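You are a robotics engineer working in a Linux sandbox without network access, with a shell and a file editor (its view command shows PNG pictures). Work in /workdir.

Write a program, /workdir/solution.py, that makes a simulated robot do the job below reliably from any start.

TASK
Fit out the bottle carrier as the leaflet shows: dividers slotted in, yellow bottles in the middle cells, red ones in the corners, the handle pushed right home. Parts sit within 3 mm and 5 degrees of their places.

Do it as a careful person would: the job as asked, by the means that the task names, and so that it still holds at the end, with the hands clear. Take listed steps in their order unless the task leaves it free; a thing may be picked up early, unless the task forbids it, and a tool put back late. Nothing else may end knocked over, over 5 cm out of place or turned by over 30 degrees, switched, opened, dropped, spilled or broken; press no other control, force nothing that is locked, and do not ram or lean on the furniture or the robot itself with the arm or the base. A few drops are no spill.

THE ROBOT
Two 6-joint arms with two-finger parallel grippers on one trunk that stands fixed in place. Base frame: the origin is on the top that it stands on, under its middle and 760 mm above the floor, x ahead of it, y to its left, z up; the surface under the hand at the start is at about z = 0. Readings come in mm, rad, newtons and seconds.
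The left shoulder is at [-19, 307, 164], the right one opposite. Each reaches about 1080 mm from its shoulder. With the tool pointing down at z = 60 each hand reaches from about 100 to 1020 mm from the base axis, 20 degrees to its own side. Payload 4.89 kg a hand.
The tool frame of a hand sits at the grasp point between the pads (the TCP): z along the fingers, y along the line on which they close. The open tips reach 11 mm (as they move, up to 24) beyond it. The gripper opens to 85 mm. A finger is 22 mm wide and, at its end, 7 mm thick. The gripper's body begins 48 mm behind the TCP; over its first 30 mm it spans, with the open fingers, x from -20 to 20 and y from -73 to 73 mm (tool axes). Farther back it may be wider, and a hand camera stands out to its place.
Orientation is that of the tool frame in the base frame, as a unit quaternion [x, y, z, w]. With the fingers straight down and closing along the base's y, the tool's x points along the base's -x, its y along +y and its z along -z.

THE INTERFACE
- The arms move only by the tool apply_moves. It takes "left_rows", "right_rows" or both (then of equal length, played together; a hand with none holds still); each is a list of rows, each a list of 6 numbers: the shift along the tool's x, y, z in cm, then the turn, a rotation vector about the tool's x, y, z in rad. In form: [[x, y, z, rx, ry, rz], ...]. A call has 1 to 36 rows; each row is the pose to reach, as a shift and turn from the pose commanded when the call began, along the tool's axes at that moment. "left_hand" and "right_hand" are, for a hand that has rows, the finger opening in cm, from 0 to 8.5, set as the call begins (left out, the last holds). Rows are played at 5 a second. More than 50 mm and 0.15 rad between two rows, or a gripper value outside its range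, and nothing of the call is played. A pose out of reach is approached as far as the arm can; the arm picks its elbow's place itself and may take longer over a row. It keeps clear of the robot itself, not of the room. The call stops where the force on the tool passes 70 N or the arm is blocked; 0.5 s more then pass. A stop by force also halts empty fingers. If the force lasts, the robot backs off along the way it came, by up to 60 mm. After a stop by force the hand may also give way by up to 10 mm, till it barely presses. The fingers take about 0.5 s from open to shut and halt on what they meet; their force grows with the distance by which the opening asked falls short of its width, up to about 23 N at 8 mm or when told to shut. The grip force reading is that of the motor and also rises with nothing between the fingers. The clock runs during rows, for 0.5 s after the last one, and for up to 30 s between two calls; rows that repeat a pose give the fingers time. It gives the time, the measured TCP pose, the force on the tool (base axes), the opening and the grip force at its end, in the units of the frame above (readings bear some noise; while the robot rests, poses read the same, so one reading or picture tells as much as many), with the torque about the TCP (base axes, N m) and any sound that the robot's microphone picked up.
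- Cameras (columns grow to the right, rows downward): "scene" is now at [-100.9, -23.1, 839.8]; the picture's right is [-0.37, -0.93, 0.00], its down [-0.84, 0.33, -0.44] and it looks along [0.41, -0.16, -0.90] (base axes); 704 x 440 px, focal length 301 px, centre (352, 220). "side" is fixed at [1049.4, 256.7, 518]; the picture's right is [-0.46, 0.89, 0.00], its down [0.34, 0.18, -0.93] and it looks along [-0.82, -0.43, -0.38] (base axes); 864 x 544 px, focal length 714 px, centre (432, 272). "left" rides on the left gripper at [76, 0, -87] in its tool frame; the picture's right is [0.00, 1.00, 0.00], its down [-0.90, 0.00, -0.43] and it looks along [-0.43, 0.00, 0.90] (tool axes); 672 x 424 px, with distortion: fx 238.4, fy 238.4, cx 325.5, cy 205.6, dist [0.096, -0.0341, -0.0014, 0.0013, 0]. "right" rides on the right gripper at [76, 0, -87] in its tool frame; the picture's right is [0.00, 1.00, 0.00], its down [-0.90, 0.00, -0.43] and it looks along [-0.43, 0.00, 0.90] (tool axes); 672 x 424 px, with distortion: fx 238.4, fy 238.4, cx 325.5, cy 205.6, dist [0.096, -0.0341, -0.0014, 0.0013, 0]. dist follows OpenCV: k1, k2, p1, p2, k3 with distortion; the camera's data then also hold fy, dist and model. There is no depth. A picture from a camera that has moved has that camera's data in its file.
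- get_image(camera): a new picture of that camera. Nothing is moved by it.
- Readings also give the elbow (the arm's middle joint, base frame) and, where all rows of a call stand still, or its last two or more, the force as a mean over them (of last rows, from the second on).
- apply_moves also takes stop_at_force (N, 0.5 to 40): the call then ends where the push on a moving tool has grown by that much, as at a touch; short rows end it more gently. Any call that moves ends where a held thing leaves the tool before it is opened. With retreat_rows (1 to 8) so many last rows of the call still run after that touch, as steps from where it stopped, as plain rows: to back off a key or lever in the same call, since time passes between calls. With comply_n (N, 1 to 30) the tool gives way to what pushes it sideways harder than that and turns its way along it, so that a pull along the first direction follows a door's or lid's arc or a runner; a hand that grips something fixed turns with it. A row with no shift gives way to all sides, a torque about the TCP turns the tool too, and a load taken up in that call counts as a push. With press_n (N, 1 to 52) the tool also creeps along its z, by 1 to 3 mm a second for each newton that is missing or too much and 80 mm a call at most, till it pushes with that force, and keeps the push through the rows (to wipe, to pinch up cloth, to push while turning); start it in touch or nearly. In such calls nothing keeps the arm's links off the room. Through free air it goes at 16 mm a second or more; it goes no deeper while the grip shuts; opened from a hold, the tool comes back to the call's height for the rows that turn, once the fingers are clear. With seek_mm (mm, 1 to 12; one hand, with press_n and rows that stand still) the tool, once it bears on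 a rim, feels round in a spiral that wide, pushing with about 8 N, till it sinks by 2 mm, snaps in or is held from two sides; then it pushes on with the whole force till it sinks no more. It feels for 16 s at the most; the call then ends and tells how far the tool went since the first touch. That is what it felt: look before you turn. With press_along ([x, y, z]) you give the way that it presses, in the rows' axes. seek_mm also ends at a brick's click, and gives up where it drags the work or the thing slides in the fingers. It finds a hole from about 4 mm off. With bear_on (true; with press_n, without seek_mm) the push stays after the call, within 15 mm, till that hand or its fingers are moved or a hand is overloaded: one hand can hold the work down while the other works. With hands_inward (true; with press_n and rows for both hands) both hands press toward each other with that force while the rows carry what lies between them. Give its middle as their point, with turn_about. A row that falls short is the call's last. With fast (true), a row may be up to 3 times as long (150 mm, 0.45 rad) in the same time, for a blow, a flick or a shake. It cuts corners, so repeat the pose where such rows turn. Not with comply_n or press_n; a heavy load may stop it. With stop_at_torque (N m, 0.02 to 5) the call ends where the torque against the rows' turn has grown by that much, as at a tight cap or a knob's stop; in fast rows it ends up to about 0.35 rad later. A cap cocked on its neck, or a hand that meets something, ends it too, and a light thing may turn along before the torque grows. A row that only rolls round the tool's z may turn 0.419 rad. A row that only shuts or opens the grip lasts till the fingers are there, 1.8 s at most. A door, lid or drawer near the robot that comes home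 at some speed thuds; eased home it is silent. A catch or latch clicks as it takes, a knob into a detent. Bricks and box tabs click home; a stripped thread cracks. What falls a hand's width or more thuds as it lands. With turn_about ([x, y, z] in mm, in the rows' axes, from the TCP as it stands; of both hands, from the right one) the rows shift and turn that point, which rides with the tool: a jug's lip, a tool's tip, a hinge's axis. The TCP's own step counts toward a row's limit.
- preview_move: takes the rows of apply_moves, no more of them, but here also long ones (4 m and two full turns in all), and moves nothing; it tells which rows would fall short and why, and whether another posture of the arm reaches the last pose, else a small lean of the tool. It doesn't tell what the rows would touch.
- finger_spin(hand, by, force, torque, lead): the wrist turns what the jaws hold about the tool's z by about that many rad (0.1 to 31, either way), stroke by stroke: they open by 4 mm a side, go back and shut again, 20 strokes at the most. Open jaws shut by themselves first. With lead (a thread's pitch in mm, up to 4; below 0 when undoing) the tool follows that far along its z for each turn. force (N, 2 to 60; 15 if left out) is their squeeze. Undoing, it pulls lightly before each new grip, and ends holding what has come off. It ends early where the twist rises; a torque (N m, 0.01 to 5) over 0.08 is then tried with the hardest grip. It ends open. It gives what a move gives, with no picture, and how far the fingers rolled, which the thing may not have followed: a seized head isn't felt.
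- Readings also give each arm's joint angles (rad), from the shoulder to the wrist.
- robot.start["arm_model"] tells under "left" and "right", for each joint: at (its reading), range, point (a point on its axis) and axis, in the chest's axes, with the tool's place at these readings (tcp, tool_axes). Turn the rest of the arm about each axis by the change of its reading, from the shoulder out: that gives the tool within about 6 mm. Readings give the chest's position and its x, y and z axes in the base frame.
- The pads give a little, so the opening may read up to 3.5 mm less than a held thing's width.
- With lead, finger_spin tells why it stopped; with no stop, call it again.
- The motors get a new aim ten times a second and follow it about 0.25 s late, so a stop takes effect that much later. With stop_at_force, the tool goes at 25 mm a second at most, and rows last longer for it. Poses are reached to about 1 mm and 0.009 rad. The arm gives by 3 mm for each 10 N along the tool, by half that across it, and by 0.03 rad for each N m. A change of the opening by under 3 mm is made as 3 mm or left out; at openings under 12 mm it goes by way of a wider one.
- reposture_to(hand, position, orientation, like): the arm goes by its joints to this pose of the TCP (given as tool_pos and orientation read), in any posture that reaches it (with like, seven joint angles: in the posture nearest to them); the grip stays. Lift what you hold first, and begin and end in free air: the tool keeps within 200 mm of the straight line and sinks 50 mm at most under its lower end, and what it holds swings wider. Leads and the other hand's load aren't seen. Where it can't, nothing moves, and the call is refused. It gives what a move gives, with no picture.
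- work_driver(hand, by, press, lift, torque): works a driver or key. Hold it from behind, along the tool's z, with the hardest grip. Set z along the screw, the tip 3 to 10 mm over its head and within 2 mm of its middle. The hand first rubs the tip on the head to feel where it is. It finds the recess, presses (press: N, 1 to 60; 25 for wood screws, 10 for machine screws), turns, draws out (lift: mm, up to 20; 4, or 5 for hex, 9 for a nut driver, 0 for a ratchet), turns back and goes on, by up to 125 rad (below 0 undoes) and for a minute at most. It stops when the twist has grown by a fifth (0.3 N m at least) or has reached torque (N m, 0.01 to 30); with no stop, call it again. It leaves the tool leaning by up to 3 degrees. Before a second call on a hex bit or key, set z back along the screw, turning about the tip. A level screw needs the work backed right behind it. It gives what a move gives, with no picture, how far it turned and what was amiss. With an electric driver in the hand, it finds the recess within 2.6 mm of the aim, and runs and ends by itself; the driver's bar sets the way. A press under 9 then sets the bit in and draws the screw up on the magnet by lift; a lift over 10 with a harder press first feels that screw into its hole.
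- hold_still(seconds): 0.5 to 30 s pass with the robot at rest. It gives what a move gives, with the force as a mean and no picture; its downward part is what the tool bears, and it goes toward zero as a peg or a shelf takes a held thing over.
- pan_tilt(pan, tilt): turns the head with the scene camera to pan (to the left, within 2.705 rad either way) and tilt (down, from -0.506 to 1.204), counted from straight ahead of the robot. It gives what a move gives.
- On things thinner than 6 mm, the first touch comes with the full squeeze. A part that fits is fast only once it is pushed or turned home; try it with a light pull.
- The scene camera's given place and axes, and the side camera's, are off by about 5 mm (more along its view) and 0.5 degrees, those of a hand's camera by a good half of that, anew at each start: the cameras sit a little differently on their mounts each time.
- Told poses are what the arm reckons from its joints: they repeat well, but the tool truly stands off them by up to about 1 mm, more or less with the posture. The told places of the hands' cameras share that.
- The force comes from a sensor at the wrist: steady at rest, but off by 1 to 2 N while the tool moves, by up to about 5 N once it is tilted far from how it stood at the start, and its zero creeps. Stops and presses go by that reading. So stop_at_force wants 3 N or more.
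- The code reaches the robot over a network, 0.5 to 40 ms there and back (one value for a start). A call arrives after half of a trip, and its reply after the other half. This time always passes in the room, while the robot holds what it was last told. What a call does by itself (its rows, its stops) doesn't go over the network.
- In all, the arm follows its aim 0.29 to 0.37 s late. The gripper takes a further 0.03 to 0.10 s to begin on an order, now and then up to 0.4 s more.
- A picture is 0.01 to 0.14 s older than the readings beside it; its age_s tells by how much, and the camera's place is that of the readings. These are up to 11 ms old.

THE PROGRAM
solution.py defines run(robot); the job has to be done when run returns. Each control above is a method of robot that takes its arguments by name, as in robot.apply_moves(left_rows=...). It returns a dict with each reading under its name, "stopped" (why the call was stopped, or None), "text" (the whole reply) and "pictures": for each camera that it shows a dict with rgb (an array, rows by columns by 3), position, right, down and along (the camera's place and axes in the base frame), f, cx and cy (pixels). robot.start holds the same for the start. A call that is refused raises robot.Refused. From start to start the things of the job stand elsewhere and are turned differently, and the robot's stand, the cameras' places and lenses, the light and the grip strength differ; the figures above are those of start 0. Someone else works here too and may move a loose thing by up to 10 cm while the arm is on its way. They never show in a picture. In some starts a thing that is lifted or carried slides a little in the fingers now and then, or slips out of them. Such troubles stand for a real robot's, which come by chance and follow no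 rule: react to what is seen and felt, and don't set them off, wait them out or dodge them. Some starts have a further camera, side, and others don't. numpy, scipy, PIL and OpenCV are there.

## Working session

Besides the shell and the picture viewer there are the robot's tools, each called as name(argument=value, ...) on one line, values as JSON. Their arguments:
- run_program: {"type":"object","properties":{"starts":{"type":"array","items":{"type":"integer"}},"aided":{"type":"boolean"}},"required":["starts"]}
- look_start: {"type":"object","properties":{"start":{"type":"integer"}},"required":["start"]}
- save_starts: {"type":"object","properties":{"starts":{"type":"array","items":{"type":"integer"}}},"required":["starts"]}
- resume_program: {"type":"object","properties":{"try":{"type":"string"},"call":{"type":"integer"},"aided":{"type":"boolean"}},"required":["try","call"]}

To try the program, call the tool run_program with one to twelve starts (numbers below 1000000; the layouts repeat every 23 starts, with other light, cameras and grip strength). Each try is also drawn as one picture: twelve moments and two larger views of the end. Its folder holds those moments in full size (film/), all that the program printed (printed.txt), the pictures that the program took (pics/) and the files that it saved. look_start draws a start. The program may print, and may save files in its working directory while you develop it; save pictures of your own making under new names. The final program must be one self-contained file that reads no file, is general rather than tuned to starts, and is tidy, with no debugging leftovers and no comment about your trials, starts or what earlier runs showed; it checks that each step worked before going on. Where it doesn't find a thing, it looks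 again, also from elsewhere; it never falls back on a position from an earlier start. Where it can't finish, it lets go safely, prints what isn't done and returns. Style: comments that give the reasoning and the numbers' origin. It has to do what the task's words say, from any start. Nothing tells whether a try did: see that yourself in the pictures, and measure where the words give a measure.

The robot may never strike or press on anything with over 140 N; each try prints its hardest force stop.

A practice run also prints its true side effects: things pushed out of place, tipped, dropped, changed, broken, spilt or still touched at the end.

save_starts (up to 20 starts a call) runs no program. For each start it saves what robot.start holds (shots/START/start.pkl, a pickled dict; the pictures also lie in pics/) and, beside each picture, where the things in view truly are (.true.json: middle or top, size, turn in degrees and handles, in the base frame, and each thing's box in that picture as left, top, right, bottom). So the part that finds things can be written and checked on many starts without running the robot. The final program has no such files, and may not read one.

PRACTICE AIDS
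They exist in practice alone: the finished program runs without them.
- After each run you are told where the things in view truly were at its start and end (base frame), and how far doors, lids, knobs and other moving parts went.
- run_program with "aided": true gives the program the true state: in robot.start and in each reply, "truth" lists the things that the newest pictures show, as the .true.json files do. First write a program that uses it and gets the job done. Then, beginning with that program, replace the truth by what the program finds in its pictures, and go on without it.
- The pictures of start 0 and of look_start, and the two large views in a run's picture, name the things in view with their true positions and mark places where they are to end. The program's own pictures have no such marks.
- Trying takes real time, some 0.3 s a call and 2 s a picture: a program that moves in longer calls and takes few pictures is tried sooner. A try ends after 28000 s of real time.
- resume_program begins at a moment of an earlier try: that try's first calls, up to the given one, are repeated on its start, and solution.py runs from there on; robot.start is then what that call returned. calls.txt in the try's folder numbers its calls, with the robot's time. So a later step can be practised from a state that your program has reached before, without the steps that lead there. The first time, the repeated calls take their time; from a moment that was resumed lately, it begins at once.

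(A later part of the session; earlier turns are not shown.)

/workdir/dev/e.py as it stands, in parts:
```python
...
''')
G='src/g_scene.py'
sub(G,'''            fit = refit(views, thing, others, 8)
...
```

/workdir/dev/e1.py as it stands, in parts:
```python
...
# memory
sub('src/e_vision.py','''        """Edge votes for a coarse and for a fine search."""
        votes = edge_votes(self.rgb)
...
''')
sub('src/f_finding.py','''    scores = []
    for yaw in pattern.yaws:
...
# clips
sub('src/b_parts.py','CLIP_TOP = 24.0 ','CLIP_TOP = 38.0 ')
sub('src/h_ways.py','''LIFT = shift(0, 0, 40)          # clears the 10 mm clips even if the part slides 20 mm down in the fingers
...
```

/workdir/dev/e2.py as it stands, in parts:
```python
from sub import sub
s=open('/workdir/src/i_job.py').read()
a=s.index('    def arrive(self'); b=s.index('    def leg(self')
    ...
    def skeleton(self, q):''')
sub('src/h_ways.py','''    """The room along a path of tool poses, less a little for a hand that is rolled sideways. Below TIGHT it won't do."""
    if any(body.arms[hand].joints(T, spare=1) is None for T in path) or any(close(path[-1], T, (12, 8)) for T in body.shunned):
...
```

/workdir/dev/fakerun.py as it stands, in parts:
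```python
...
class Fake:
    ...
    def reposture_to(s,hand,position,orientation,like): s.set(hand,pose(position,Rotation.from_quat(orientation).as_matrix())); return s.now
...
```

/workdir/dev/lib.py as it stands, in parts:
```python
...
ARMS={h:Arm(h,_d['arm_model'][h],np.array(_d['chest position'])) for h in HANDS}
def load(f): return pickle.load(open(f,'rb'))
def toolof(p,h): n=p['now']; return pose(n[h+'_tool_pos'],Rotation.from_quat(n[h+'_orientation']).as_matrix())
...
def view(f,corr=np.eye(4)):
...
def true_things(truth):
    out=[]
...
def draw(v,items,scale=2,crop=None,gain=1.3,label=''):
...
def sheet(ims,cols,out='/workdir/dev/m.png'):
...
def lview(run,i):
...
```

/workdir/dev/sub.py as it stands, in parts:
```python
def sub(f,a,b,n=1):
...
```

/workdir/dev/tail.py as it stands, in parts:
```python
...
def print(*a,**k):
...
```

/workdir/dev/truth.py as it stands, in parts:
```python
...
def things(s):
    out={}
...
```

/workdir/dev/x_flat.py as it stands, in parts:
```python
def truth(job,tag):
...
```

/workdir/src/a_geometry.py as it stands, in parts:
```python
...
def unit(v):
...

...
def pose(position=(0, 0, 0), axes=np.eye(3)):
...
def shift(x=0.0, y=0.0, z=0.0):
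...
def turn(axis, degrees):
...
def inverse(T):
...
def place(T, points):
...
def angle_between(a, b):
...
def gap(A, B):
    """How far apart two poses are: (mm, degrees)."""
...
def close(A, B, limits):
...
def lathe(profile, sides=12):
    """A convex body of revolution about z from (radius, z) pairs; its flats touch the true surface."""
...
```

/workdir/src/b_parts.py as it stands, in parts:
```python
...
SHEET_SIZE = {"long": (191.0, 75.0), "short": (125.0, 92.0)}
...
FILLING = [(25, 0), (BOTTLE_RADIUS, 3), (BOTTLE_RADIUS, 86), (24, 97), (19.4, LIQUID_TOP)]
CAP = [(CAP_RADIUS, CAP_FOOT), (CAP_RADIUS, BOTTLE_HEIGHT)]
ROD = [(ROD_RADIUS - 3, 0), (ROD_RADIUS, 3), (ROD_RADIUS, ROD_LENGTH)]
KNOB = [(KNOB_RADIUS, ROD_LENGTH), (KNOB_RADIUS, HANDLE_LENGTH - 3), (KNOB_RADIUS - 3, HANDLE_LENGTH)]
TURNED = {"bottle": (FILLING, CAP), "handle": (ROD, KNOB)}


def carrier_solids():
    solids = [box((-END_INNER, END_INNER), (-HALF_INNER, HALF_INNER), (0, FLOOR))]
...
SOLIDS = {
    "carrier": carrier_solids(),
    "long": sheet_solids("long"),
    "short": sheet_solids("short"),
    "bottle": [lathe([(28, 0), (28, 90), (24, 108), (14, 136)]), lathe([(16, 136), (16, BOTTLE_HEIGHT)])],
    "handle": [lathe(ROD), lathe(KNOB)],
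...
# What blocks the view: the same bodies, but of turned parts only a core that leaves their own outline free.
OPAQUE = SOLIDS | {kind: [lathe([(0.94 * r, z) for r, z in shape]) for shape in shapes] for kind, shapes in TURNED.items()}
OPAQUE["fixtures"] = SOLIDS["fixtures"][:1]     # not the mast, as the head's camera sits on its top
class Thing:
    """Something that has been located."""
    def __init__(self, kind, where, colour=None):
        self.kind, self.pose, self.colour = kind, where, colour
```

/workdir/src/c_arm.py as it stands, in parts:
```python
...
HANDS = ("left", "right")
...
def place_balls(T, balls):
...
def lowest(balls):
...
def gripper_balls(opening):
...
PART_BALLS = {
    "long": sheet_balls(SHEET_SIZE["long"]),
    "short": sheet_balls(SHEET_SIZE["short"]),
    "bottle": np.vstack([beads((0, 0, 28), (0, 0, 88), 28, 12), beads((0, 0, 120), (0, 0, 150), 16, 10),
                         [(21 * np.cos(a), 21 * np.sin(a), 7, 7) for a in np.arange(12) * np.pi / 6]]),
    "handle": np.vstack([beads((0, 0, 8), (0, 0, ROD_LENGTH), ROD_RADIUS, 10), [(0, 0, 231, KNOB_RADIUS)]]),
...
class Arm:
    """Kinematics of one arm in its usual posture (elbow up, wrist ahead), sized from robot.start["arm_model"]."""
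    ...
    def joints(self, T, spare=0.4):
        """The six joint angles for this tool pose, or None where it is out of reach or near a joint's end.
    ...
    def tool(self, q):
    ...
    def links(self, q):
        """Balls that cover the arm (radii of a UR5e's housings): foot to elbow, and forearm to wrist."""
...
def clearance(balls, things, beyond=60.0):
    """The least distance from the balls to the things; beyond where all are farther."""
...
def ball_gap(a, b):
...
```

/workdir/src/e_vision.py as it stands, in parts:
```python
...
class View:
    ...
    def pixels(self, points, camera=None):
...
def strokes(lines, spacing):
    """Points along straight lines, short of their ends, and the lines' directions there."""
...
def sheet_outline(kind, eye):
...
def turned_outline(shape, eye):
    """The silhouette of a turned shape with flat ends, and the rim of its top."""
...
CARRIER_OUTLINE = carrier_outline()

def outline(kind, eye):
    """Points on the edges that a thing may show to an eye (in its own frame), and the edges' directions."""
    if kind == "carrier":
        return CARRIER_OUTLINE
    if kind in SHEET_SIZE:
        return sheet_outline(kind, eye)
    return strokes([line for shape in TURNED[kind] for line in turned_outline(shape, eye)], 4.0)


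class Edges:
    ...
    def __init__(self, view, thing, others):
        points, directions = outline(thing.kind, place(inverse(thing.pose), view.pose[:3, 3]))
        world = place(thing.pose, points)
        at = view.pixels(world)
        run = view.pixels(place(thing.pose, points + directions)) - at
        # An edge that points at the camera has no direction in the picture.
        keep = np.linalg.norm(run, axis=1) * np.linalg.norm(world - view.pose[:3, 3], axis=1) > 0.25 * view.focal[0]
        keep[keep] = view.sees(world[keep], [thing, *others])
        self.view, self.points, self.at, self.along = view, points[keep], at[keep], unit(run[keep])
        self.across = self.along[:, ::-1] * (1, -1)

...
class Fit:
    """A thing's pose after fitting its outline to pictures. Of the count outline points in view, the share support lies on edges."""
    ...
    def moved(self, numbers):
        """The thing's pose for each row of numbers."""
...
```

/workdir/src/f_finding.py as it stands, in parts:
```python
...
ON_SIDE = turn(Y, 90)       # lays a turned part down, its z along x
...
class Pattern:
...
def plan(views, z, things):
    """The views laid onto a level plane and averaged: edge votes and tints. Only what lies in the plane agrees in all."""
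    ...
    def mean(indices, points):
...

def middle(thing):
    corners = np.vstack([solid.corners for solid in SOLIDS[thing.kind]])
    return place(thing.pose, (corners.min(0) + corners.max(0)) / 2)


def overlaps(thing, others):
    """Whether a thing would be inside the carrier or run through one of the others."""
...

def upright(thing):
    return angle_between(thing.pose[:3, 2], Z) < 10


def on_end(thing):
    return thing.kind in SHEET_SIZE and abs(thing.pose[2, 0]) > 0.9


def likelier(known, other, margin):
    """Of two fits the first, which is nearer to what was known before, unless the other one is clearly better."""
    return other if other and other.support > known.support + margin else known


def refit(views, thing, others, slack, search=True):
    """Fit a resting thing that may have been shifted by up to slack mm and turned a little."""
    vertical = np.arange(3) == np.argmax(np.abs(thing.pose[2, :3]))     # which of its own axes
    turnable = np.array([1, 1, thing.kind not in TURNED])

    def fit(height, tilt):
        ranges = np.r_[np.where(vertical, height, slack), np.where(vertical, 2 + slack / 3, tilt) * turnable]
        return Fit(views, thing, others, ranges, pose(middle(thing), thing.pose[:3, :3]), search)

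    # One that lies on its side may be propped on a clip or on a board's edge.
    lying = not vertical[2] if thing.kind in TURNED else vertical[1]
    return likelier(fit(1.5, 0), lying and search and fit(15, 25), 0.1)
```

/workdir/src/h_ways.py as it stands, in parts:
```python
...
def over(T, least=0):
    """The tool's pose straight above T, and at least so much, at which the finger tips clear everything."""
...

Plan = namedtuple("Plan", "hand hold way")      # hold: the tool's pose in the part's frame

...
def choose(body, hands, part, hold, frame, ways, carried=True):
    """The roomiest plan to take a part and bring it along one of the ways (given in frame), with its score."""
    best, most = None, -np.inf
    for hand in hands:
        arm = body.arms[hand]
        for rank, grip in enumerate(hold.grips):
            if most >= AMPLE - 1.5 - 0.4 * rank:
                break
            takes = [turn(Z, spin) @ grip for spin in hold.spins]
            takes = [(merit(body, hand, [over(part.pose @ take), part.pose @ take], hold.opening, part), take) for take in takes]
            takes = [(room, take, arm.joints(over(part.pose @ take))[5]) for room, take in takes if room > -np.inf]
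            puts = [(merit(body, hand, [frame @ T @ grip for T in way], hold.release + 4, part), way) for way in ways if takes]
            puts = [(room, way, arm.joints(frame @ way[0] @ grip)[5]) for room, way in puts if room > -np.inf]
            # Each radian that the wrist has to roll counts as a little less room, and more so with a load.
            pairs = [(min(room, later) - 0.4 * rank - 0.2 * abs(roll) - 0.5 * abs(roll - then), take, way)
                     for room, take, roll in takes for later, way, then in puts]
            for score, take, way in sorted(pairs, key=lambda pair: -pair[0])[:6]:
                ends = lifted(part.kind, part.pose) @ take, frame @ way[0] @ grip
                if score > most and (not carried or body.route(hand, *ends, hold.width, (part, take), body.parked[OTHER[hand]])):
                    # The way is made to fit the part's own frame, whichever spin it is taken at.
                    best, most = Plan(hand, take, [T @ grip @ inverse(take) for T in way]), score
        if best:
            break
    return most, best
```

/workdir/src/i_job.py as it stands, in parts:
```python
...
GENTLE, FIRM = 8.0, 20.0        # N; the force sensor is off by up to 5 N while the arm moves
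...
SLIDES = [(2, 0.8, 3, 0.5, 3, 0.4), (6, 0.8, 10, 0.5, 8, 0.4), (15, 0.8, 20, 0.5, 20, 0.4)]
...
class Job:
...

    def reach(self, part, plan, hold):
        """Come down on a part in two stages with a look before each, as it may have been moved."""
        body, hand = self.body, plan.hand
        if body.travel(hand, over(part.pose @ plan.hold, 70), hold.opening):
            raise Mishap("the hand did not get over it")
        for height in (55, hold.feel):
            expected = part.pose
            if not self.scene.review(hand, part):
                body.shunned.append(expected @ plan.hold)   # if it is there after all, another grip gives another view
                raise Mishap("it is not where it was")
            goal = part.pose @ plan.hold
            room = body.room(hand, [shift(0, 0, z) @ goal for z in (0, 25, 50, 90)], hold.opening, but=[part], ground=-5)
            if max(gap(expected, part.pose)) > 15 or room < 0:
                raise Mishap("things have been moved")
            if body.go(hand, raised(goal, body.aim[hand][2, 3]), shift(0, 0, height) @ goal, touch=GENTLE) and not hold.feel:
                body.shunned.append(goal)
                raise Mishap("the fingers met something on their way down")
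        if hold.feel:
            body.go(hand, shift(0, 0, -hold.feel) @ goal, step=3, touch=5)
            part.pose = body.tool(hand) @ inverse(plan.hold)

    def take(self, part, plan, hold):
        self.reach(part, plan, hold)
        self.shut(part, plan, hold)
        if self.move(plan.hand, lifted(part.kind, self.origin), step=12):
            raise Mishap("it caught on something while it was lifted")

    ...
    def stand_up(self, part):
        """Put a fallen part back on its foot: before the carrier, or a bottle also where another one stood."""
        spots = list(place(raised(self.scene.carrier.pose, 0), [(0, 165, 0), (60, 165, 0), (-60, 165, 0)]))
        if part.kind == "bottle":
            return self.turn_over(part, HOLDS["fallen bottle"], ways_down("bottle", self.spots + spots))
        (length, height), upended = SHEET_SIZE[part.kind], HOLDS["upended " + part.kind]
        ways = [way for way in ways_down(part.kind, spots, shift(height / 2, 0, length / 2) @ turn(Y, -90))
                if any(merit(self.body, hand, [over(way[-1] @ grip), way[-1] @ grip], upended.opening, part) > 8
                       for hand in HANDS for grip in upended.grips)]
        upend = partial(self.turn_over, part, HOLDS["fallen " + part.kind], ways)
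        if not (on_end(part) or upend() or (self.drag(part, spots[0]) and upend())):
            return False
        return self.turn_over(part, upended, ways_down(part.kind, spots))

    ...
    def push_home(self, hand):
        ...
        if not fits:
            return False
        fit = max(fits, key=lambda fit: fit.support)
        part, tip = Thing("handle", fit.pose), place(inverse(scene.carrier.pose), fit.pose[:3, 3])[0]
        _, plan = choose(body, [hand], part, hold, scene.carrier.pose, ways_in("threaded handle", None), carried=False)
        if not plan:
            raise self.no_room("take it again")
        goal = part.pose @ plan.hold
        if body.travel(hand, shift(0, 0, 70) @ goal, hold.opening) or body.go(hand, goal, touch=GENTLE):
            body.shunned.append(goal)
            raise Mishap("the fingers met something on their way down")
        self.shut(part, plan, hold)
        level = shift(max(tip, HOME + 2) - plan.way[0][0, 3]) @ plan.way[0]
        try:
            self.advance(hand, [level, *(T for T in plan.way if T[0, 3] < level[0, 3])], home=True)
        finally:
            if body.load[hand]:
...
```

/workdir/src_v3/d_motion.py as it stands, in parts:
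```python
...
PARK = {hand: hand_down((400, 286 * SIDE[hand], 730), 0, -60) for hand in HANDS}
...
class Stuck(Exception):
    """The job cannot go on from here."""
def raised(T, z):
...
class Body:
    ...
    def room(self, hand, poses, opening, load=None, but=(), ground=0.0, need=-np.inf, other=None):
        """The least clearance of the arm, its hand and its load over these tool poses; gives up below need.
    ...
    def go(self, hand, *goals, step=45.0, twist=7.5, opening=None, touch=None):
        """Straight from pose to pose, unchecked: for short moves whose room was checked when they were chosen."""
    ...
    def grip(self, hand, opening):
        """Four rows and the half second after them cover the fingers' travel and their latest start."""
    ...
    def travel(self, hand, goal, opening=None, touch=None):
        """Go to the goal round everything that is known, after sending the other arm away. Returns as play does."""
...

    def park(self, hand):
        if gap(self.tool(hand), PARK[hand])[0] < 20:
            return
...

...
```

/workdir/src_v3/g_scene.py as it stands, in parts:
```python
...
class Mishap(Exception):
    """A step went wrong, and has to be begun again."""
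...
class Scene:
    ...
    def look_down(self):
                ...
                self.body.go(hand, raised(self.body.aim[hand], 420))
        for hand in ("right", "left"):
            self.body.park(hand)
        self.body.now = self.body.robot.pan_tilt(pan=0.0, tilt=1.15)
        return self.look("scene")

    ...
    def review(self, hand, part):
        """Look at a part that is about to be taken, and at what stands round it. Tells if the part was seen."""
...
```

```bash
cd /workdir/dev; cat > t_post.py <<'E'
from lib import *
import truth
N=0
for n in sorted(int(x) for x in os.listdir('/workdir/shots')):
    d=load(f'/workdir/shots/{n}/start.pkl'); out=[]; N+=1
    for h in HANDS:
        q=np.delete(d[h+'_joint angles'],2); T=pose(d[h+'_tool_pos'],Rotation.from_quat(d[h+'_orientation']).as_matrix())
        a=Arm(h,d['arm_model'][h],np.array(d['chest position'])); u=a.joints(T)
        if u is None or np.abs(u-q).max()>.2: out.append((h,q.round(2),None if u is None else u.round(2),T[:3,3].round(),np.round(gap(a.tool(q),T),1)))
    if out: print(n,n%23,np.round(d['left_tool_pos']),*out)
print(N,[a.joints(PARK[h]) for h,a in ARMS.items()])
# do layouts vary within start%23?
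for n in sorted(int(x) for x in os.listdir('/workdir/shots')):
    if n%23 in(6,15,7,0):
        T=truth.things(n); print(n%23,n,sorted((t['name'].split()[1][0],*np.round(t['centre'][:2]).astype(int).tolist()) for t in T if 'small' in t['name']), [np.round(t['centre']).tolist() for t in T if 'leaflet' in t['name']])
E
python t_post.py | sort -s -k1,1n
```

```text
0 0 [('r', 209, -504), ('r', 223, -387), ('r', 317, -387), ('r', 317, -297), ('y', 223, -299), ('y', 317, -475)] [[546.0, -437.0, 133.0]]
0 23 [('r', 209, -504), ('r', 223, -387), ('r', 317, -387), ('r', 317, -297), ('y', 223, -299), ('y', 317, -475)] [[546.0, -437.0, 133.0]]
0 115 [('r', 209, -504), ('r', 223, -387), ('r', 317, -387), ('r', 317, -297), ('y', 223, -299), ('y', 317, -475)] [[546.0, -437.0, 133.0]]
0 138 [('r', 209, -504), ('r', 223, -387), ('r', 317, -387), ('r', 317, -297), ('y', 223, -299), ('y', 317, -475)] [[546.0, -437.0, 133.0]]
6 6 [('r', 223, -498), ('r', 224, -409), ('r', 318, -409), ('r', 436, -365), ('y', 224, -321), ('y', 304, -496)] [[561.0, -445.0, 133.0]]
6 29 [('r', 223, -498), ('r', 223, -409), ('r', 317, -410), ('r', 436, -365), ('y', 224, -321), ('y', 304, -496)] [[561.0, -445.0, 133.0]]
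6 75 [('r', 223, -498), ('r', 224, -409), ('r', 318, -409), ('r', 436, -365), ('y', 224, -321), ('y', 304, -496)] []
6 121 [('r', 223, -498), ('r', 224, -409), ('r', 318, -409), ('r', 436, -365), ('y', 224, -321), ('y', 304, -496)] [[561.0, -445.0, 133.0]]
6 144 [('r', 223, -498), ('r', 224, -409), ('r', 318, -409), ('r', 436, -365), ('y', 224, -321), ('y', 304, -496)] [[561.0, -445.0, 133.0]]
7 7 [387. -40. 333.] ('right', array([ 2.77, -1.15,  1.26,  0.12,  1.57,  2.78]), array([-1.37, -0.49,  1.56,  1.07,  1.57, -1.37]), array([ 238., -633.,  486.]), array([0.5, 0.2]))
7 7 [('r', 225, -497), ('r', 225, -409), ('r', 309, -291), ('r', 319, -408), ('y', 224, -321), ('y', 319, -496)] []
7 30 [('r', 225, -497), ('r', 225, -409), ('r', 309, -291), ('r', 319, -408), ('y', 224, -321), ('y', 319, -496)] [[551.0, -459.0, 133.0]]
7 122 [('r', 225, -497), ('r', 225, -409), ('r', 309, -291), ('r', 319, -408), ('y', 224, -321), ('y', 319, -496)] [[551.0, -459.0, 133.0]]
7 145 [('r', 225, -497), ('r', 225, -409), ('r', 309, -291), ('r', 319, -408), ('y', 224, -321), ('y', 319, -496)] [[551.0, -459.0, 133.0]]
15 15 [('r', 223, -337), ('r', 234, -454), ('r', 317, -337), ('r', 364, -137), ('y', 223, -249), ('y', 317, -424)] [[548.0, -391.0, 133.0]]
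15 38 [('r', 223, -337), ('r', 234, -454), ('r', 317, -337), ('r', 364, -137), ('y', 223, -249), ('y', 317, -424)] [[548.0, -391.0, 133.0]]
15 84 [('r', 223, -337), ('r', 234, -454), ('r', 317, -337), ('r', 364, -137), ('y', 223, -249), ('y', 317, -424)] [[548.0, -391.0, 133.0]]
15 107 [('r', 223, -337), ('r', 234, -454), ('r', 317, -337), ('r', 364, -137), ('y', 223, -249), ('y', 317, -424)] [[548.0, -391.0, 133.0]]
15 130 [('r', 223, -337), ('r', 234, -454), ('r', 317, -337), ('r', 364, -137), ('y', 223, -249), ('y', 317, -424)] [[548.0, -391.0, 133.0]]
15 153 [('r', 223, -337), ('r', 234, -454), ('r', 317, -337), ('r', 364, -137), ('y', 223, -249), ('y', 317, -424)] [[548.0, -391.0, 133.0]]
75 6 [385. -49. 372.] ('right', array([ 2.4 , -1.62,  1.99,  0.37,  1.57,  2.4 ]), array([-2.  , -0.8 ,  2.25,  1.45,  1.57, -2.  ]), array([ 105., -643.,  266.]), array([0.3, 0. ]))
84 15 [472.  48. 389.] ('right', array([-0.23,  0.13,  1.31,  4.58, -1.57,  2.91]), array([-0.23, -0.34,  1.72,  1.38,  1.57, -0.23]), array([ 424., -368.,  396.]), array([0.4, 0.1]))
102 [array([ 0.  , -0.57,  1.47,  1.95,  1.57,  0.  ]), array([-0.  , -0.57,  1.47,  1.95,  1.57, -0.  ])]
113 21 [385. -48. 318.] ('right', array([ 2.42, -1.62,  1.99,  0.37,  1.57,  2.42]), array([-1.99, -0.8 ,  2.25,  1.45,  1.57, -1.99]), array([ 108., -642.,  266.]), array([0.2, 0. ]))
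153 15 [470.  64. 396.] ('right', array([-0.13,  0.21,  1.21,  4.56, -1.57,  3.01]), array([-0.13, -0.26,  1.67,  1.41,  1.57, -0.13]), array([ 450., -335.,  396.]), array([0.3, 0. ]))
```

```bash
cd /workdir/dev; cat > t_x.py <<'E'
from lib import *
ims=[]
for i in (68,69):
    v=lview('031_start75',i); t=[t for t in v.p['truth'] if t['name']=='small red bottle' and t['tilt']>45][0]
    th=Thing('bottle',pose(t['centre'])@turn(Z,t['yaw']+90)@shift(-82.5)@ON_SIDE,'red'); c=v.pixels(np.array(t['centre'],float))
    w=70 if i==68 else 140
    crop=(max(c[0]-w,0),max(c[1]-w,0),c[0]+w,c[1]+w); s=5 if i==68 else 2.5
    ims+=[draw(v,[],s,crop),draw(v,[(th,[])],s,crop)]
sheet(ims,2)
E
python t_x.py
```

```text
(no output)
```

View /workdir/dev/m.png

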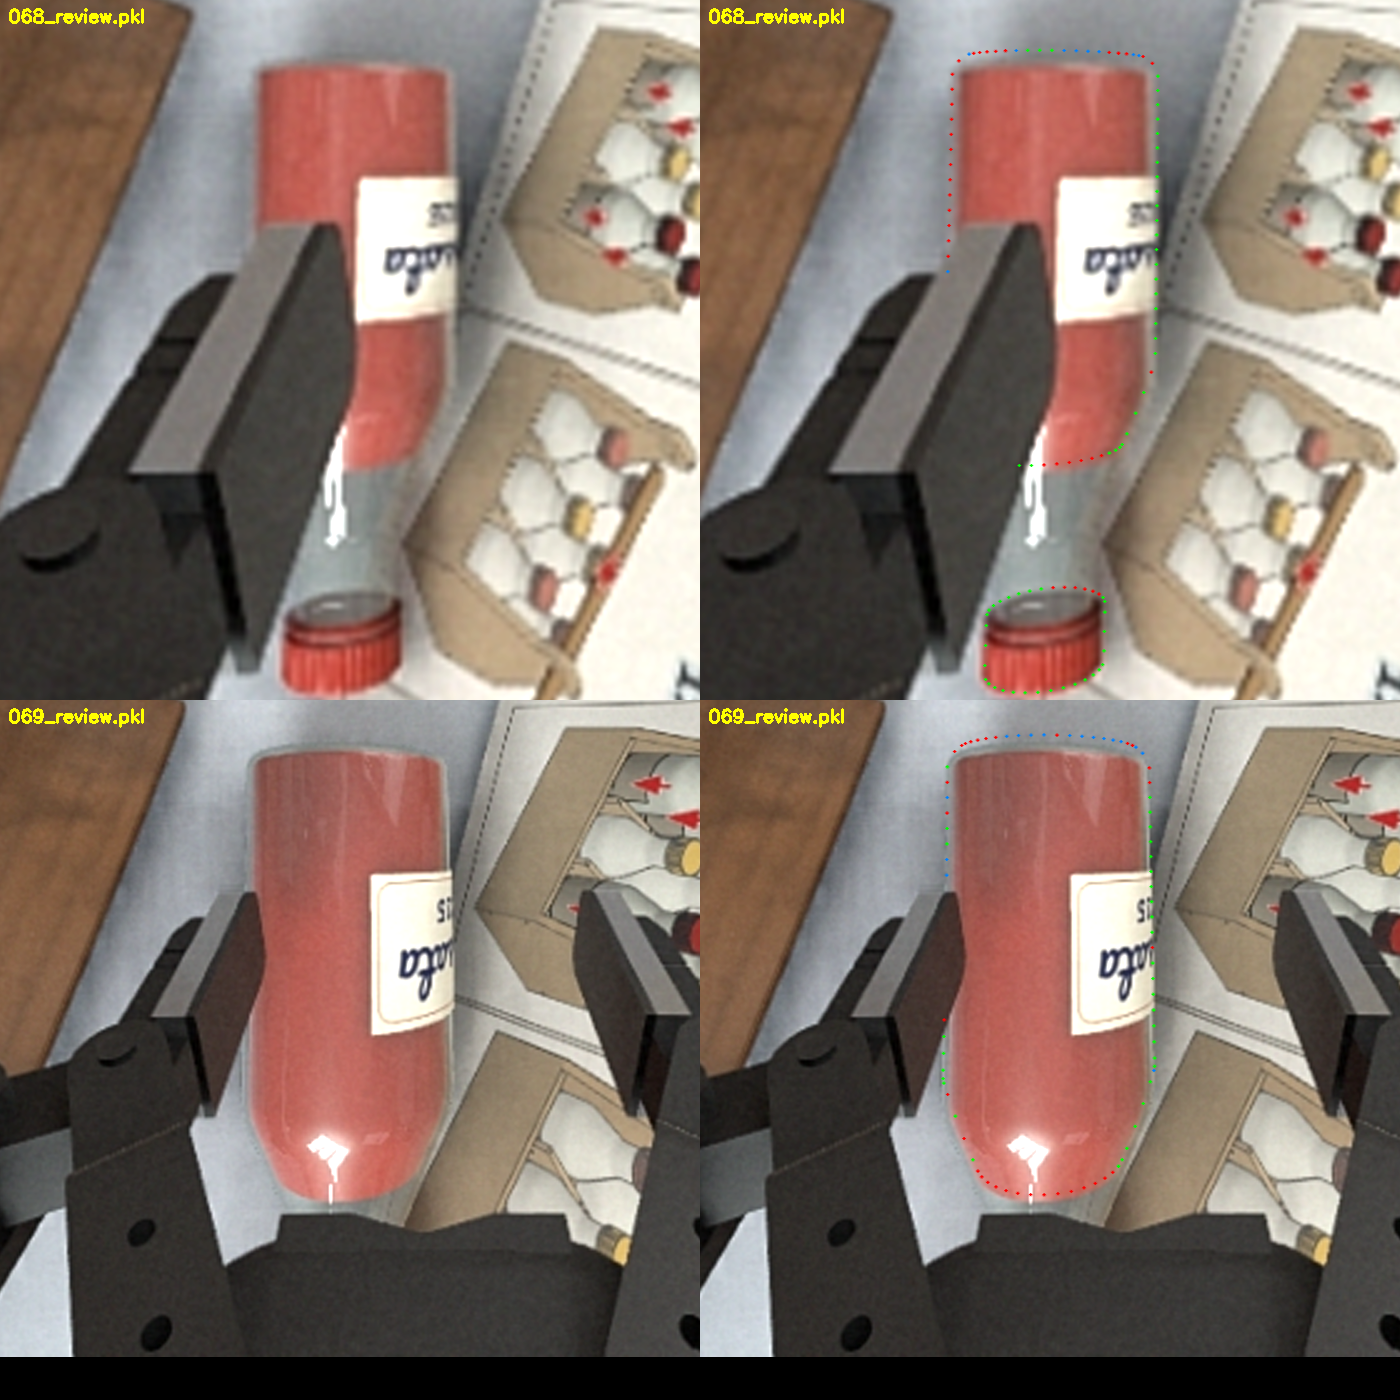

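```bash
cd /workdir/dev; cat > t_prof.py <<'E'
import lib
from lib import *
import random
random.seed(1)
data={'lying':[],'standing':[],'held':[]}
runs=[r for r in sorted(os.listdir('/workdir/runs')) if r[:3] in('031','030','022','023','028')]
for run in runs:
    fs=sorted(glob.glob(f'/workdir/runs/{run}/*.pkl'))
    for f in fs[:90]:
        tag=os.path.basename(f)[4:-4]
        if tag not in('review','sight','survey','set_down'): continue
        p=load(f)
        if not p['truth'] or 'things' not in p: continue
        if max(np.abs(T[:3,:3]@T[:3,:3].T-np.eye(3)).max() for k,T,c,s in p['things'])>1e-3: continue
        th=[Thing(k,T,c) for k,T,c,s in p['things']]; held=[i for i,G in p['load'].values()]
        for i,t in enumerate(th):
            if t.kind!='bottle' or p['things'][i][3]: continue
            tr=[x for x in p['truth'] if x['name']==f'small {t.colour} bottle']
            if not tr: continue
            tr=min(tr,key=lambda x:np.linalg.norm(middle(t)-x['centre']))
            if np.linalg.norm(middle(t)-tr['centre'])>12 or np.linalg.norm(middle(t)-p['position'])>480: continue
            k='held' if i in held else 'standing' if upright(t) else 'lying'
            if k=='held' and (tag!='sight' or middle(t)[2]<150): continue
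            data[k].append((f,i,tr))
print({k:len(v) for k,v in data.items()})
profiles={'now':FILLING,
 'a':[(25,4),(27,6),(27,86),(24,97),(19.4,108)],
 'b':[(25.5,4.5),(26.4,5.5),(26.4,84),(24,96),(19.4,108.5)],
 'c':[(26,4),(27.2,5),(27.2,85),(24,97),(19.4,108.5)],
 'd':[(25.5,4.5),(26,5),(26,86),(23.5,97),(19.4,109)]}
res={}
for k,items in data.items():
    random.shuffle(items)
    for f,i,tr in items[:45]:
        p=load(f); v=view(p,p['mount']); th=[Thing(kk,T,c) for kk,T,c,s in p['things']]; t=th[i]
        t.pose=pose(tr['centre']-middle(t))@t.pose
        for nm,prof in profiles.items():
            TURNED['bottle']=(prof,CAP)
            if k=='held':
                h=list(p['load'])[0]; fit=Fit([v],t,th,SLIDES[1],toolof(p,h)@shift(0,0,8))
            else:
                vert=np.arange(3)==np.argmax(np.abs(t.pose[2,:3])); turnable=np.array([1,1,0])
                hh,tt=(15,25) if k=='lying' else (1.5,0)
                fit=Fit([v],t,th,np.r_[np.where(vert,hh,8),np.where(vert,4.7,tt)*turnable],pose(middle(t),t.pose[:3,:3]))
            if fit.count>=25: res.setdefault((k,nm),[]).append([fit.support,*(middle(Thing('bottle',fit.pose))-tr['centre']),abs(angle_between(fit.pose[:3,2],Z)-tr['tilt'])])
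for (k,nm),r in res.items():
    r=np.array(r); print(k,nm,len(r),'sup mean/p10/min',r[:,0].mean().round(2),np.percentile(r[:,0],10).round(2),r[:,0].min().round(2),'xy rms/max',np.sqrt((r[:,1:3]**2).sum(1).mean()).round(2),np.hypot(r[:,1],r[:,2]).max().round(1),'z',r[:,3].mean().round(2),r[:,3].std().round(2),'tilt',r[:,4].mean().round(2))
E
time python t_prof.py
```

```text
{'lying': 142, 'standing': 3574, 'held': 279}
lying now 36 sup mean/p10/min 0.78 0.7 0.64 xy rms/max 3.23 6.4 z -4.04 3.14 tilt 1.18
lying a 35 sup mean/p10/min 0.8 0.71 0.64 xy rms/max 1.39 3.1 z -0.52 1.62 tilt 0.79
lying b 32 sup mean/p10/min 0.82 0.74 0.46 xy rms/max 1.25 2.8 z -0.5 1.75 tilt 0.72
lying c 34 sup mean/p10/min 0.8 0.72 0.67 xy rms/max 1.3 2.7 z -0.82 1.39 tilt 0.84
lying d 30 sup mean/p10/min 0.82 0.74 0.63 xy rms/max 1.11 2.7 z -0.15 0.98 tilt 0.83
standing now 21 sup mean/p10/min 0.72 0.59 0.56 xy rms/max 1.75 4.6 z -0.08 0.11 tilt 0.1
standing a 21 sup mean/p10/min 0.7 0.61 0.59 xy rms/max 2.35 4.7 z -0.05 0.09 tilt 0.1
standing b 19 sup mean/p10/min 0.68 0.57 0.51 xy rms/max 1.89 4.0 z -0.1 0.1 tilt 0.11
standing c 21 sup mean/p10/min 0.72 0.64 0.58 xy rms/max 2.04 3.6 z 0.0 0.1 tilt 0.1
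standing d 14 sup mean/p10/min 0.7 0.63 0.27 xy rms/max 2.46 8.1 z -0.11 0.11 tilt 0.07
held now 45 sup mean/p10/min 0.71 0.6 0.53 xy rms/max 1.04 3.2 z -0.72 1.55 tilt 0.52
held a 45 sup mean/p10/min 0.7 0.62 0.51 xy rms/max 1.43 3.4 z -0.25 2.92 tilt 0.73
held b 45 sup mean/p10/min 0.67 0.58 0.49 xy rms/max 0.93 2.4 z -1.37 0.99 tilt 0.9
held c 45 sup mean/p10/min 0.7 0.59 0.5 xy rms/max 1.23 3.0 z -0.39 2.48 tilt 0.65
held d 45 sup mean/p10/min 0.65 0.52 0.37 xy rms/max 2.98 13.4 z -1.26 1.29 tilt 1.33
real	0m32.119s
user	0m28.060s
sys	0m2.726s
```

```bash
cd /workdir/dev; python - <<'E'
s=open('t_prof.py').read()
a=s.index("profiles={"); b=s.index("res={}")
s=s[:a]+"""profiles={'now':FILLING,
 'a':[(25,4),(27,6),(27,86),(24,97),(19.4,108)],
 'b':[(25.5,4.5),(26.4,5.5),(26.4,85),(24,96),(19.4,108.5)],
 'e':[(26,4),(28,7),(28,86),(24,97),(19.4,108)],
 'f':[(26,4),(27.5,7),(27.5,86),(24,97),(19.4,108.5)],
 'g':[(25.8,4),(26.8,10),(26.8,85),(24,97),(19.4,108.5)]}
"""+s[b:]
s=s.replace("TURNED['bottle']=(prof,CAP)","TURNED['bottle']=(prof,CAP); OPAQUE['bottle']=OP[nm]").replace("res={}","res={}; OP={nm:[lathe([(.94*r,z) for r,z in s]) for s in (p,CAP)] for nm,p in profiles.items()}")
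s=s.replace("items[:45]","items[:{'standing':300,'held':130,'lying':70}[k]]").replace("if k=='held' and (tag","if k=='standing' and (tag!='review' or np.linalg.norm(middle(t)-p['position'])>380): continue\n            if k=='held' and (tag")
open('t_prof.py','w').write(s)
E
time python t_prof.py
```

```text
{'lying': 142, 'standing': 785, 'held': 279}
lying now 57 sup mean/p10/min 0.77 0.69 0.64 xy rms/max 3.22 6.4 z -4.28 3.23 tilt 1.19
lying a 57 sup mean/p10/min 0.79 0.71 0.62 xy rms/max 1.32 3.6 z 0.74 1.9 tilt 0.78
lying b 56 sup mean/p10/min 0.8 0.74 0.68 xy rms/max 1.21 2.7 z 1.46 1.9 tilt 0.96
lying e 57 sup mean/p10/min 0.77 0.7 0.58 xy rms/max 1.62 4.1 z -0.74 2.47 tilt 0.95
lying f 57 sup mean/p10/min 0.78 0.72 0.45 xy rms/max 1.77 7.9 z -0.24 2.7 tilt 1.26
lying g 56 sup mean/p10/min 0.8 0.73 0.64 xy rms/max 1.3 3.8 z 0.62 1.64 tilt 0.9
standing now 286 sup mean/p10/min 0.72 0.63 0.48 xy rms/max 1.12 3.6 z -0.16 0.15 tilt 0.04
standing a 286 sup mean/p10/min 0.71 0.59 0.43 xy rms/max 1.44 4.0 z -0.02 0.15 tilt 0.04
standing b 286 sup mean/p10/min 0.66 0.54 0.41 xy rms/max 1.49 4.4 z -0.1 0.14 tilt 0.04
standing e 286 sup mean/p10/min 0.72 0.61 0.45 xy rms/max 1.34 6.7 z -0.1 0.14 tilt 0.04
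standing f 286 sup mean/p10/min 0.72 0.61 0.49 xy rms/max 1.42 6.3 z -0.02 0.15 tilt 0.04
standing g 286 sup mean/p10/min 0.68 0.55 0.45 xy rms/max 1.54 5.0 z -0.1 0.14 tilt 0.04
held now 130 sup mean/p10/min 0.71 0.61 0.5 xy rms/max 1.24 3.8 z -0.87 1.34 tilt 0.56
held a 130 sup mean/p10/min 0.68 0.58 0.49 xy rms/max 1.39 3.7 z -0.7 2.24 tilt 0.76
held b 130 sup mean/p10/min 0.65 0.54 0.47 xy rms/max 1.63 4.5 z -0.26 2.82 tilt 0.88
held e 130 sup mean/p10/min 0.7 0.61 0.49 xy rms/max 1.16 3.8 z -0.98 1.26 tilt 0.6
held f 130 sup mean/p10/min 0.7 0.58 0.49 xy rms/max 1.17 3.6 z -0.9 1.39 tilt 0.68
held g 130 sup mean/p10/min 0.67 0.55 0.48 xy rms/max 1.38 3.8 z -0.84 1.87 tilt 0.88
real	2m23.104s
user	2m15.510s
sys	0m7.600s
```

```bash
cd /workdir/dev; cat > e3.py <<'E'
from sub import sub
sub('src/b_parts.py','''TURNED = {"bottle": (FILLING, CAP), "handle": (ROD, KNOB)}
''','''TURNED = {"bottle": (FILLING, CAP), "handle": (ROD, KNOB)}
# Seen from its side, as when it lies, none of the glass shows: the outline is that of the filling alone.
BARE_FILLING = [(25.8, 4), (26.8, 10), *FILLING[2:]]
''')
sub('src/b_parts.py','(26.8, 10), *FILLING[2:]]','(26.8, 10), (26.8, 85), *FILLING[3:]]')
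sub('src/b_parts.py','[lathe([(0.94 * r, z)','[lathe([(0.92 * r, z)')
sub('src/b_parts.py','''        self.kind, self.pose, self.colour = kind, where, colour
''','''        self.kind, self.pose, self.colour = kind, where, colour


def middle(thing):
    corners = np.vstack([solid.corners for solid in SOLIDS[thing.kind]])
    return place(thing.pose, (corners.min(0) + corners.max(0)) / 2)


def upright(thing):
    return angle_between(thing.pose[:3, 2], Z) < 10


def on_end(thing):
    return thing.kind in SHEET_SIZE and abs(thing.pose[2, 0]) > 0.9
''')
sub('src/f_finding.py','''def middle(thing):
    corners = np.vstack([solid.corners for solid in SOLIDS[thing.kind]])
    return place(thing.pose, (corners.min(0) + corners.max(0)) / 2)


''','')
sub('src/f_finding.py','''def upright(thing):
    return angle_between(thing.pose[:3, 2], Z) < 10


def on_end(thing):
    return thing.kind in SHEET_SIZE and abs(thing.pose[2, 0]) > 0.9


''','')
sub('src/e_vision.py','''def outline(kind, eye):
    """Points on the edges that a thing may show to an eye (in its own frame), and the edges' directions."""
    if kind == "carrier":
        return CARRIER_OUTLINE
    if kind in SHEET_SIZE:
        return sheet_outline(kind, eye)
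    return strokes([line for shape in TURNED[kind] for line in turned_outline(shape, eye)], 4.0)
''','''def outline(thing, eye):
    """Points on the edges that a thing may show to an eye (in its own frame), and the edges' directions."""
    if thing.kind == "carrier":
        return CARRIER_OUTLINE
    if thing.kind in SHEET_SIZE:
        return sheet_outline(thing.kind, eye)
    shapes = (BARE_FILLING, CAP) if thing.kind == "bottle" and thing.pose[2, 2] < 0.5 else TURNED[thing.kind]
    return strokes([line for shape in shapes for line in turned_outline(shape, eye)], 4.0)
''')
sub('src/e_vision.py','outline(thing.kind, place(','outline(thing, place(')
sub('src/f_finding.py','''    # One that lies on its side may be propped on a clip or on a board's edge.
    lying = not vertical[2] if thing.kind in TURNED else vertical[1]
    return likelier(fit(1.5, 0), lying and search and fit(15, 25), 0.1)
''','''    level = fit(1.5, 0)
    if search and (not vertical[2] if thing.kind in TURNED else vertical[1]):
        # One that lies on its side may be propped on a clip or on a board's edge, but it cannot sink into the table.
        propped = fit(15, 25)
        if lowest(place_balls(propped.pose, PART_BALLS[thing.kind])) > -4:
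            return likelier(level, propped, 0.1)
    return level
''')
sub('src/f_finding.py','return other if other and other.support','return other if other and other.support')
# approach square to the closing line
sub('src/h_ways.py','''Plan = namedtuple(''','''def poised(T, distance=55):
    """The tool's pose so far up from a grip, square to the line on which the fingers close.

    Coming from there, even a rolled hand keeps the part midway between its fingers."""
    return pose(distance * unit(Z - T[2, 1] * T[:3, 1])) @ T


def descent(T):
    """The way down to a grip."""
    return [over(poised(T), 15), poised(T), T]


Plan = namedtuple(''')
sub('src/h_ways.py','[over(part.pose @ take), part.pose @ take]','descent(part.pose @ take)')
sub('src/h_ways.py','arm.joints(over(part.pose @ take))[5]','arm.joints(part.pose @ take)[5]')
sub('src/i_job.py','[over(way[-1] @ grip), way[-1] @ grip]','descent(way[-1] @ grip)')
s=open('/workdir/src/i_job.py').read()
a=s.index('    def reach(self'); b=s.index('    def take(self')
s=s[:a]+'''    def reach(self, part, plan, hold):
        """Come down on a part in two stages with a look before each, as it may have been moved."""
        body, hand = self.body, plan.hand

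        def give_up(reason):
            body.shunned.append(goal)       # another grip gives another view and another way
            raise Mishap(reason)

        goal = part.pose @ plan.hold
        if body.travel(hand, descent(goal)[0], hold.opening):
            give_up("the hand did not get over it")
        for stage in (poised, partial(poised, distance=hold.feel)):
            if not self.scene.review(hand, part):
                give_up("it is not where it was")
            expected, goal = goal, part.pose @ plan.hold
            if max(gap(expected, goal)) > 15:
                raise Mishap("it has been moved")
            if body.room(hand, [poised(goal, distance) for distance in (0, 25, 55, 90)], hold.opening, but=[part], ground=-5) < 0:
                give_up("something is in the hand's way")
            if body.go(hand, raised(poised(goal), body.aim[hand][2, 3]), stage(goal), touch=GENTLE) and not hold.feel:
                give_up("the fingers met something on their way down")
        if hold.feel:
            body.go(hand, poised(goal, -hold.feel), step=3, touch=5)
            part.pose = body.tool(hand) @ inverse(plan.hold)

'''+s[b:]
open('/workdir/src/i_job.py','w').write(s)
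sub('src/i_job.py','body.travel(hand, shift(0, 0, 70) @ goal, hold.opening)','body.travel(hand, poised(goal, 70), hold.opening)')
# postures
s=open('/workdir/src/d_motion.py').read()
a=s.index('    def park(self')
s=s[:a]+'''    def usual(self, hand):
        """Whether the arm is in the posture that Arm reckons with. It may start with its shoulder or its wrist flipped."""
        q = self.arms[hand].joints(self.tool(hand))
        return q is not None and np.abs(q - self.joints(hand)).max() < 0.2

    def park(self, hand):
        if self.usual(hand):
            arrived = gap(self.tool(hand), PARK[hand])[0] < 20 or not self.travel(hand, PARK[hand])
        else:
            arrived = any(self.reposture(hand, pieces) for pieces in (1, 3, 7))
        if not arrived:
            raise Stuck(f"the {hand} arm could not get out of the way")

    def reposture(self, hand, pieces):
        """Park an arm by its joints. A way on which the tool swings wide is refused unless it is cut into pieces."""
        arm = self.arms[hand]
        for q in np.linspace(self.joints(hand), arm.joints(PARK[hand]), pieces + 1)[1:]:
            T = arm.tool(q)
            try:
                self.now = self.robot.reposture_to(hand=hand, position=T[:3, 3].tolist(), like=np.insert(q, 2, 0).tolist(),
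                                                   orientation=Rotation.from_matrix(T[:3, :3]).as_quat().tolist())
            except self.robot.Refused:
                return False
            self.aim[hand] = self.tool(hand)
        return self.usual(hand)
'''
open('/workdir/src/d_motion.py','w').write(s)
sub('src/g_scene.py','''        for hand in ("right", "left"):
            self.body.park(hand)
''','''        for hand in sorted(("right", "left"), key=self.body.usual, reverse=True):     # a change of posture needs most room
            self.body.park(hand)
''')
E
python e3.py; cat > t_x.py <<'E'
from lib import *
import truth
for n in (7,75,84,113,153):
    d=load(f'/workdir/shots/{n}/start.pkl'); h='right'; a=ARMS[h]; q0=np.delete(d[h+'_joint angles'],2); th=true_things(truth.things(n))+[Thing('fixtures',np.eye(4))]
    T0=a.tool(q0)
    # after lifting to 420 in the same posture
    from scipy.optimize import least_squares
    G=raised(T0,max(420,T0[2,3])); q0=least_squares(lambda q:np.r_[(a.tool(q)-G)[:3,3],100*(a.tool(q)-G)[:3,:3].ravel()],q0).x
    la=ARMS['left']; other=np.vstack([*la.links(la.joints(PARK['left'])),place_balls(PARK['left'],gripper_balls(85))])
    out=[]
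    for q in np.linspace(q0,a.joints(PARK[h]),8):
        T=a.tool(q); i,o=a.links(q); g=place_balls(T,gripper_balls(85)); al=np.vstack([i,o,g])
        out.append((T[:3,3].round().tolist(),round(clearance(al,th,200)),round(ball_gap(i,g)),round(ball_gap(al,other))))
    print(n,*out,sep='\n   ')
E
python t_x.py
```

```text
7
   ([238.0, -632.0, 486.0], 56, 123, 556)
   ([74.0, -619.0, 528.0], 70, 164, 556)
   ([-41.0, -524.0, 568.0], 70, 210, 556)
   ([-74.0, -387.0, 606.0], 70, 264, 556)
   ([-19.0, -259.0, 642.0], 70, 316, 461)
   ([105.0, -183.0, 675.0], 70, 357, 381)
   ([261.0, -191.0, 705.0], 70, 370, 355)
   ([400.0, -286.0, 730.0], 63, 395, 400)
75
   ([106.0, -643.0, 420.0], 69, 119, 556)
   ([-10.0, -574.0, 466.0], 69, 153, 556)
   ([-69.0, -462.0, 513.0], 69, 201, 556)
   ([-60.0, -338.0, 560.0], 69, 257, 512)
   ([14.0, -237.0, 606.0], 69, 316, 442)
   ([135.0, -185.0, 650.0], 69, 352, 380)
   ([275.0, -201.0, 692.0], 69, 370, 360)
   ([400.0, -286.0, 730.0], 63, 395, 400)
84
   ([424.0, -368.0, 420.0], 49, 131, 405)
   ([336.0, -232.0, 512.0], 53, 95, 404)
   ([286.0, -130.0, 647.0], 58, 121, 326)
   ([294.0, -78.0, 780.0], 62, 203, 279)
   ([348.0, -77.0, 863.0], 67, 306, 287)
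   ([410.0, -119.0, 871.0], 71, 368, 324)
   ([435.0, -193.0, 813.0], 76, 394, 363)
   ([400.0, -286.0, 730.0], 80, 395, 400)
113
   ([109.0, -642.0, 420.0], 61, 119, 556)
   ([-8.0, -575.0, 466.0], 61, 153, 556)
   ([-69.0, -463.0, 513.0], 61, 201, 556)
   ([-61.0, -339.0, 560.0], 61, 257, 512)
   ([12.0, -237.0, 606.0], 61, 315, 441)
   ([134.0, -185.0, 650.0], 61, 352, 380)
   ([274.0, -200.0, 692.0], 61, 370, 359)
   ([400.0, -286.0, 730.0], 61, 395, 400)
153
   ([450.0, -335.0, 420.0], 63, 127, 402)
   ([347.0, -211.0, 515.0], 66, 91, 401)
   ([288.0, -116.0, 652.0], 68, 121, 311)
   ([292.0, -66.0, 786.0], 71, 205, 268)
   ([346.0, -65.0, 869.0], 73, 307, 274)
   ([409.0, -109.0, 876.0], 76, 368, 318)
   ([436.0, -188.0, 816.0], 78, 394, 359)
   ([400.0, -286.0, 730.0], 80, 395, 400)
```

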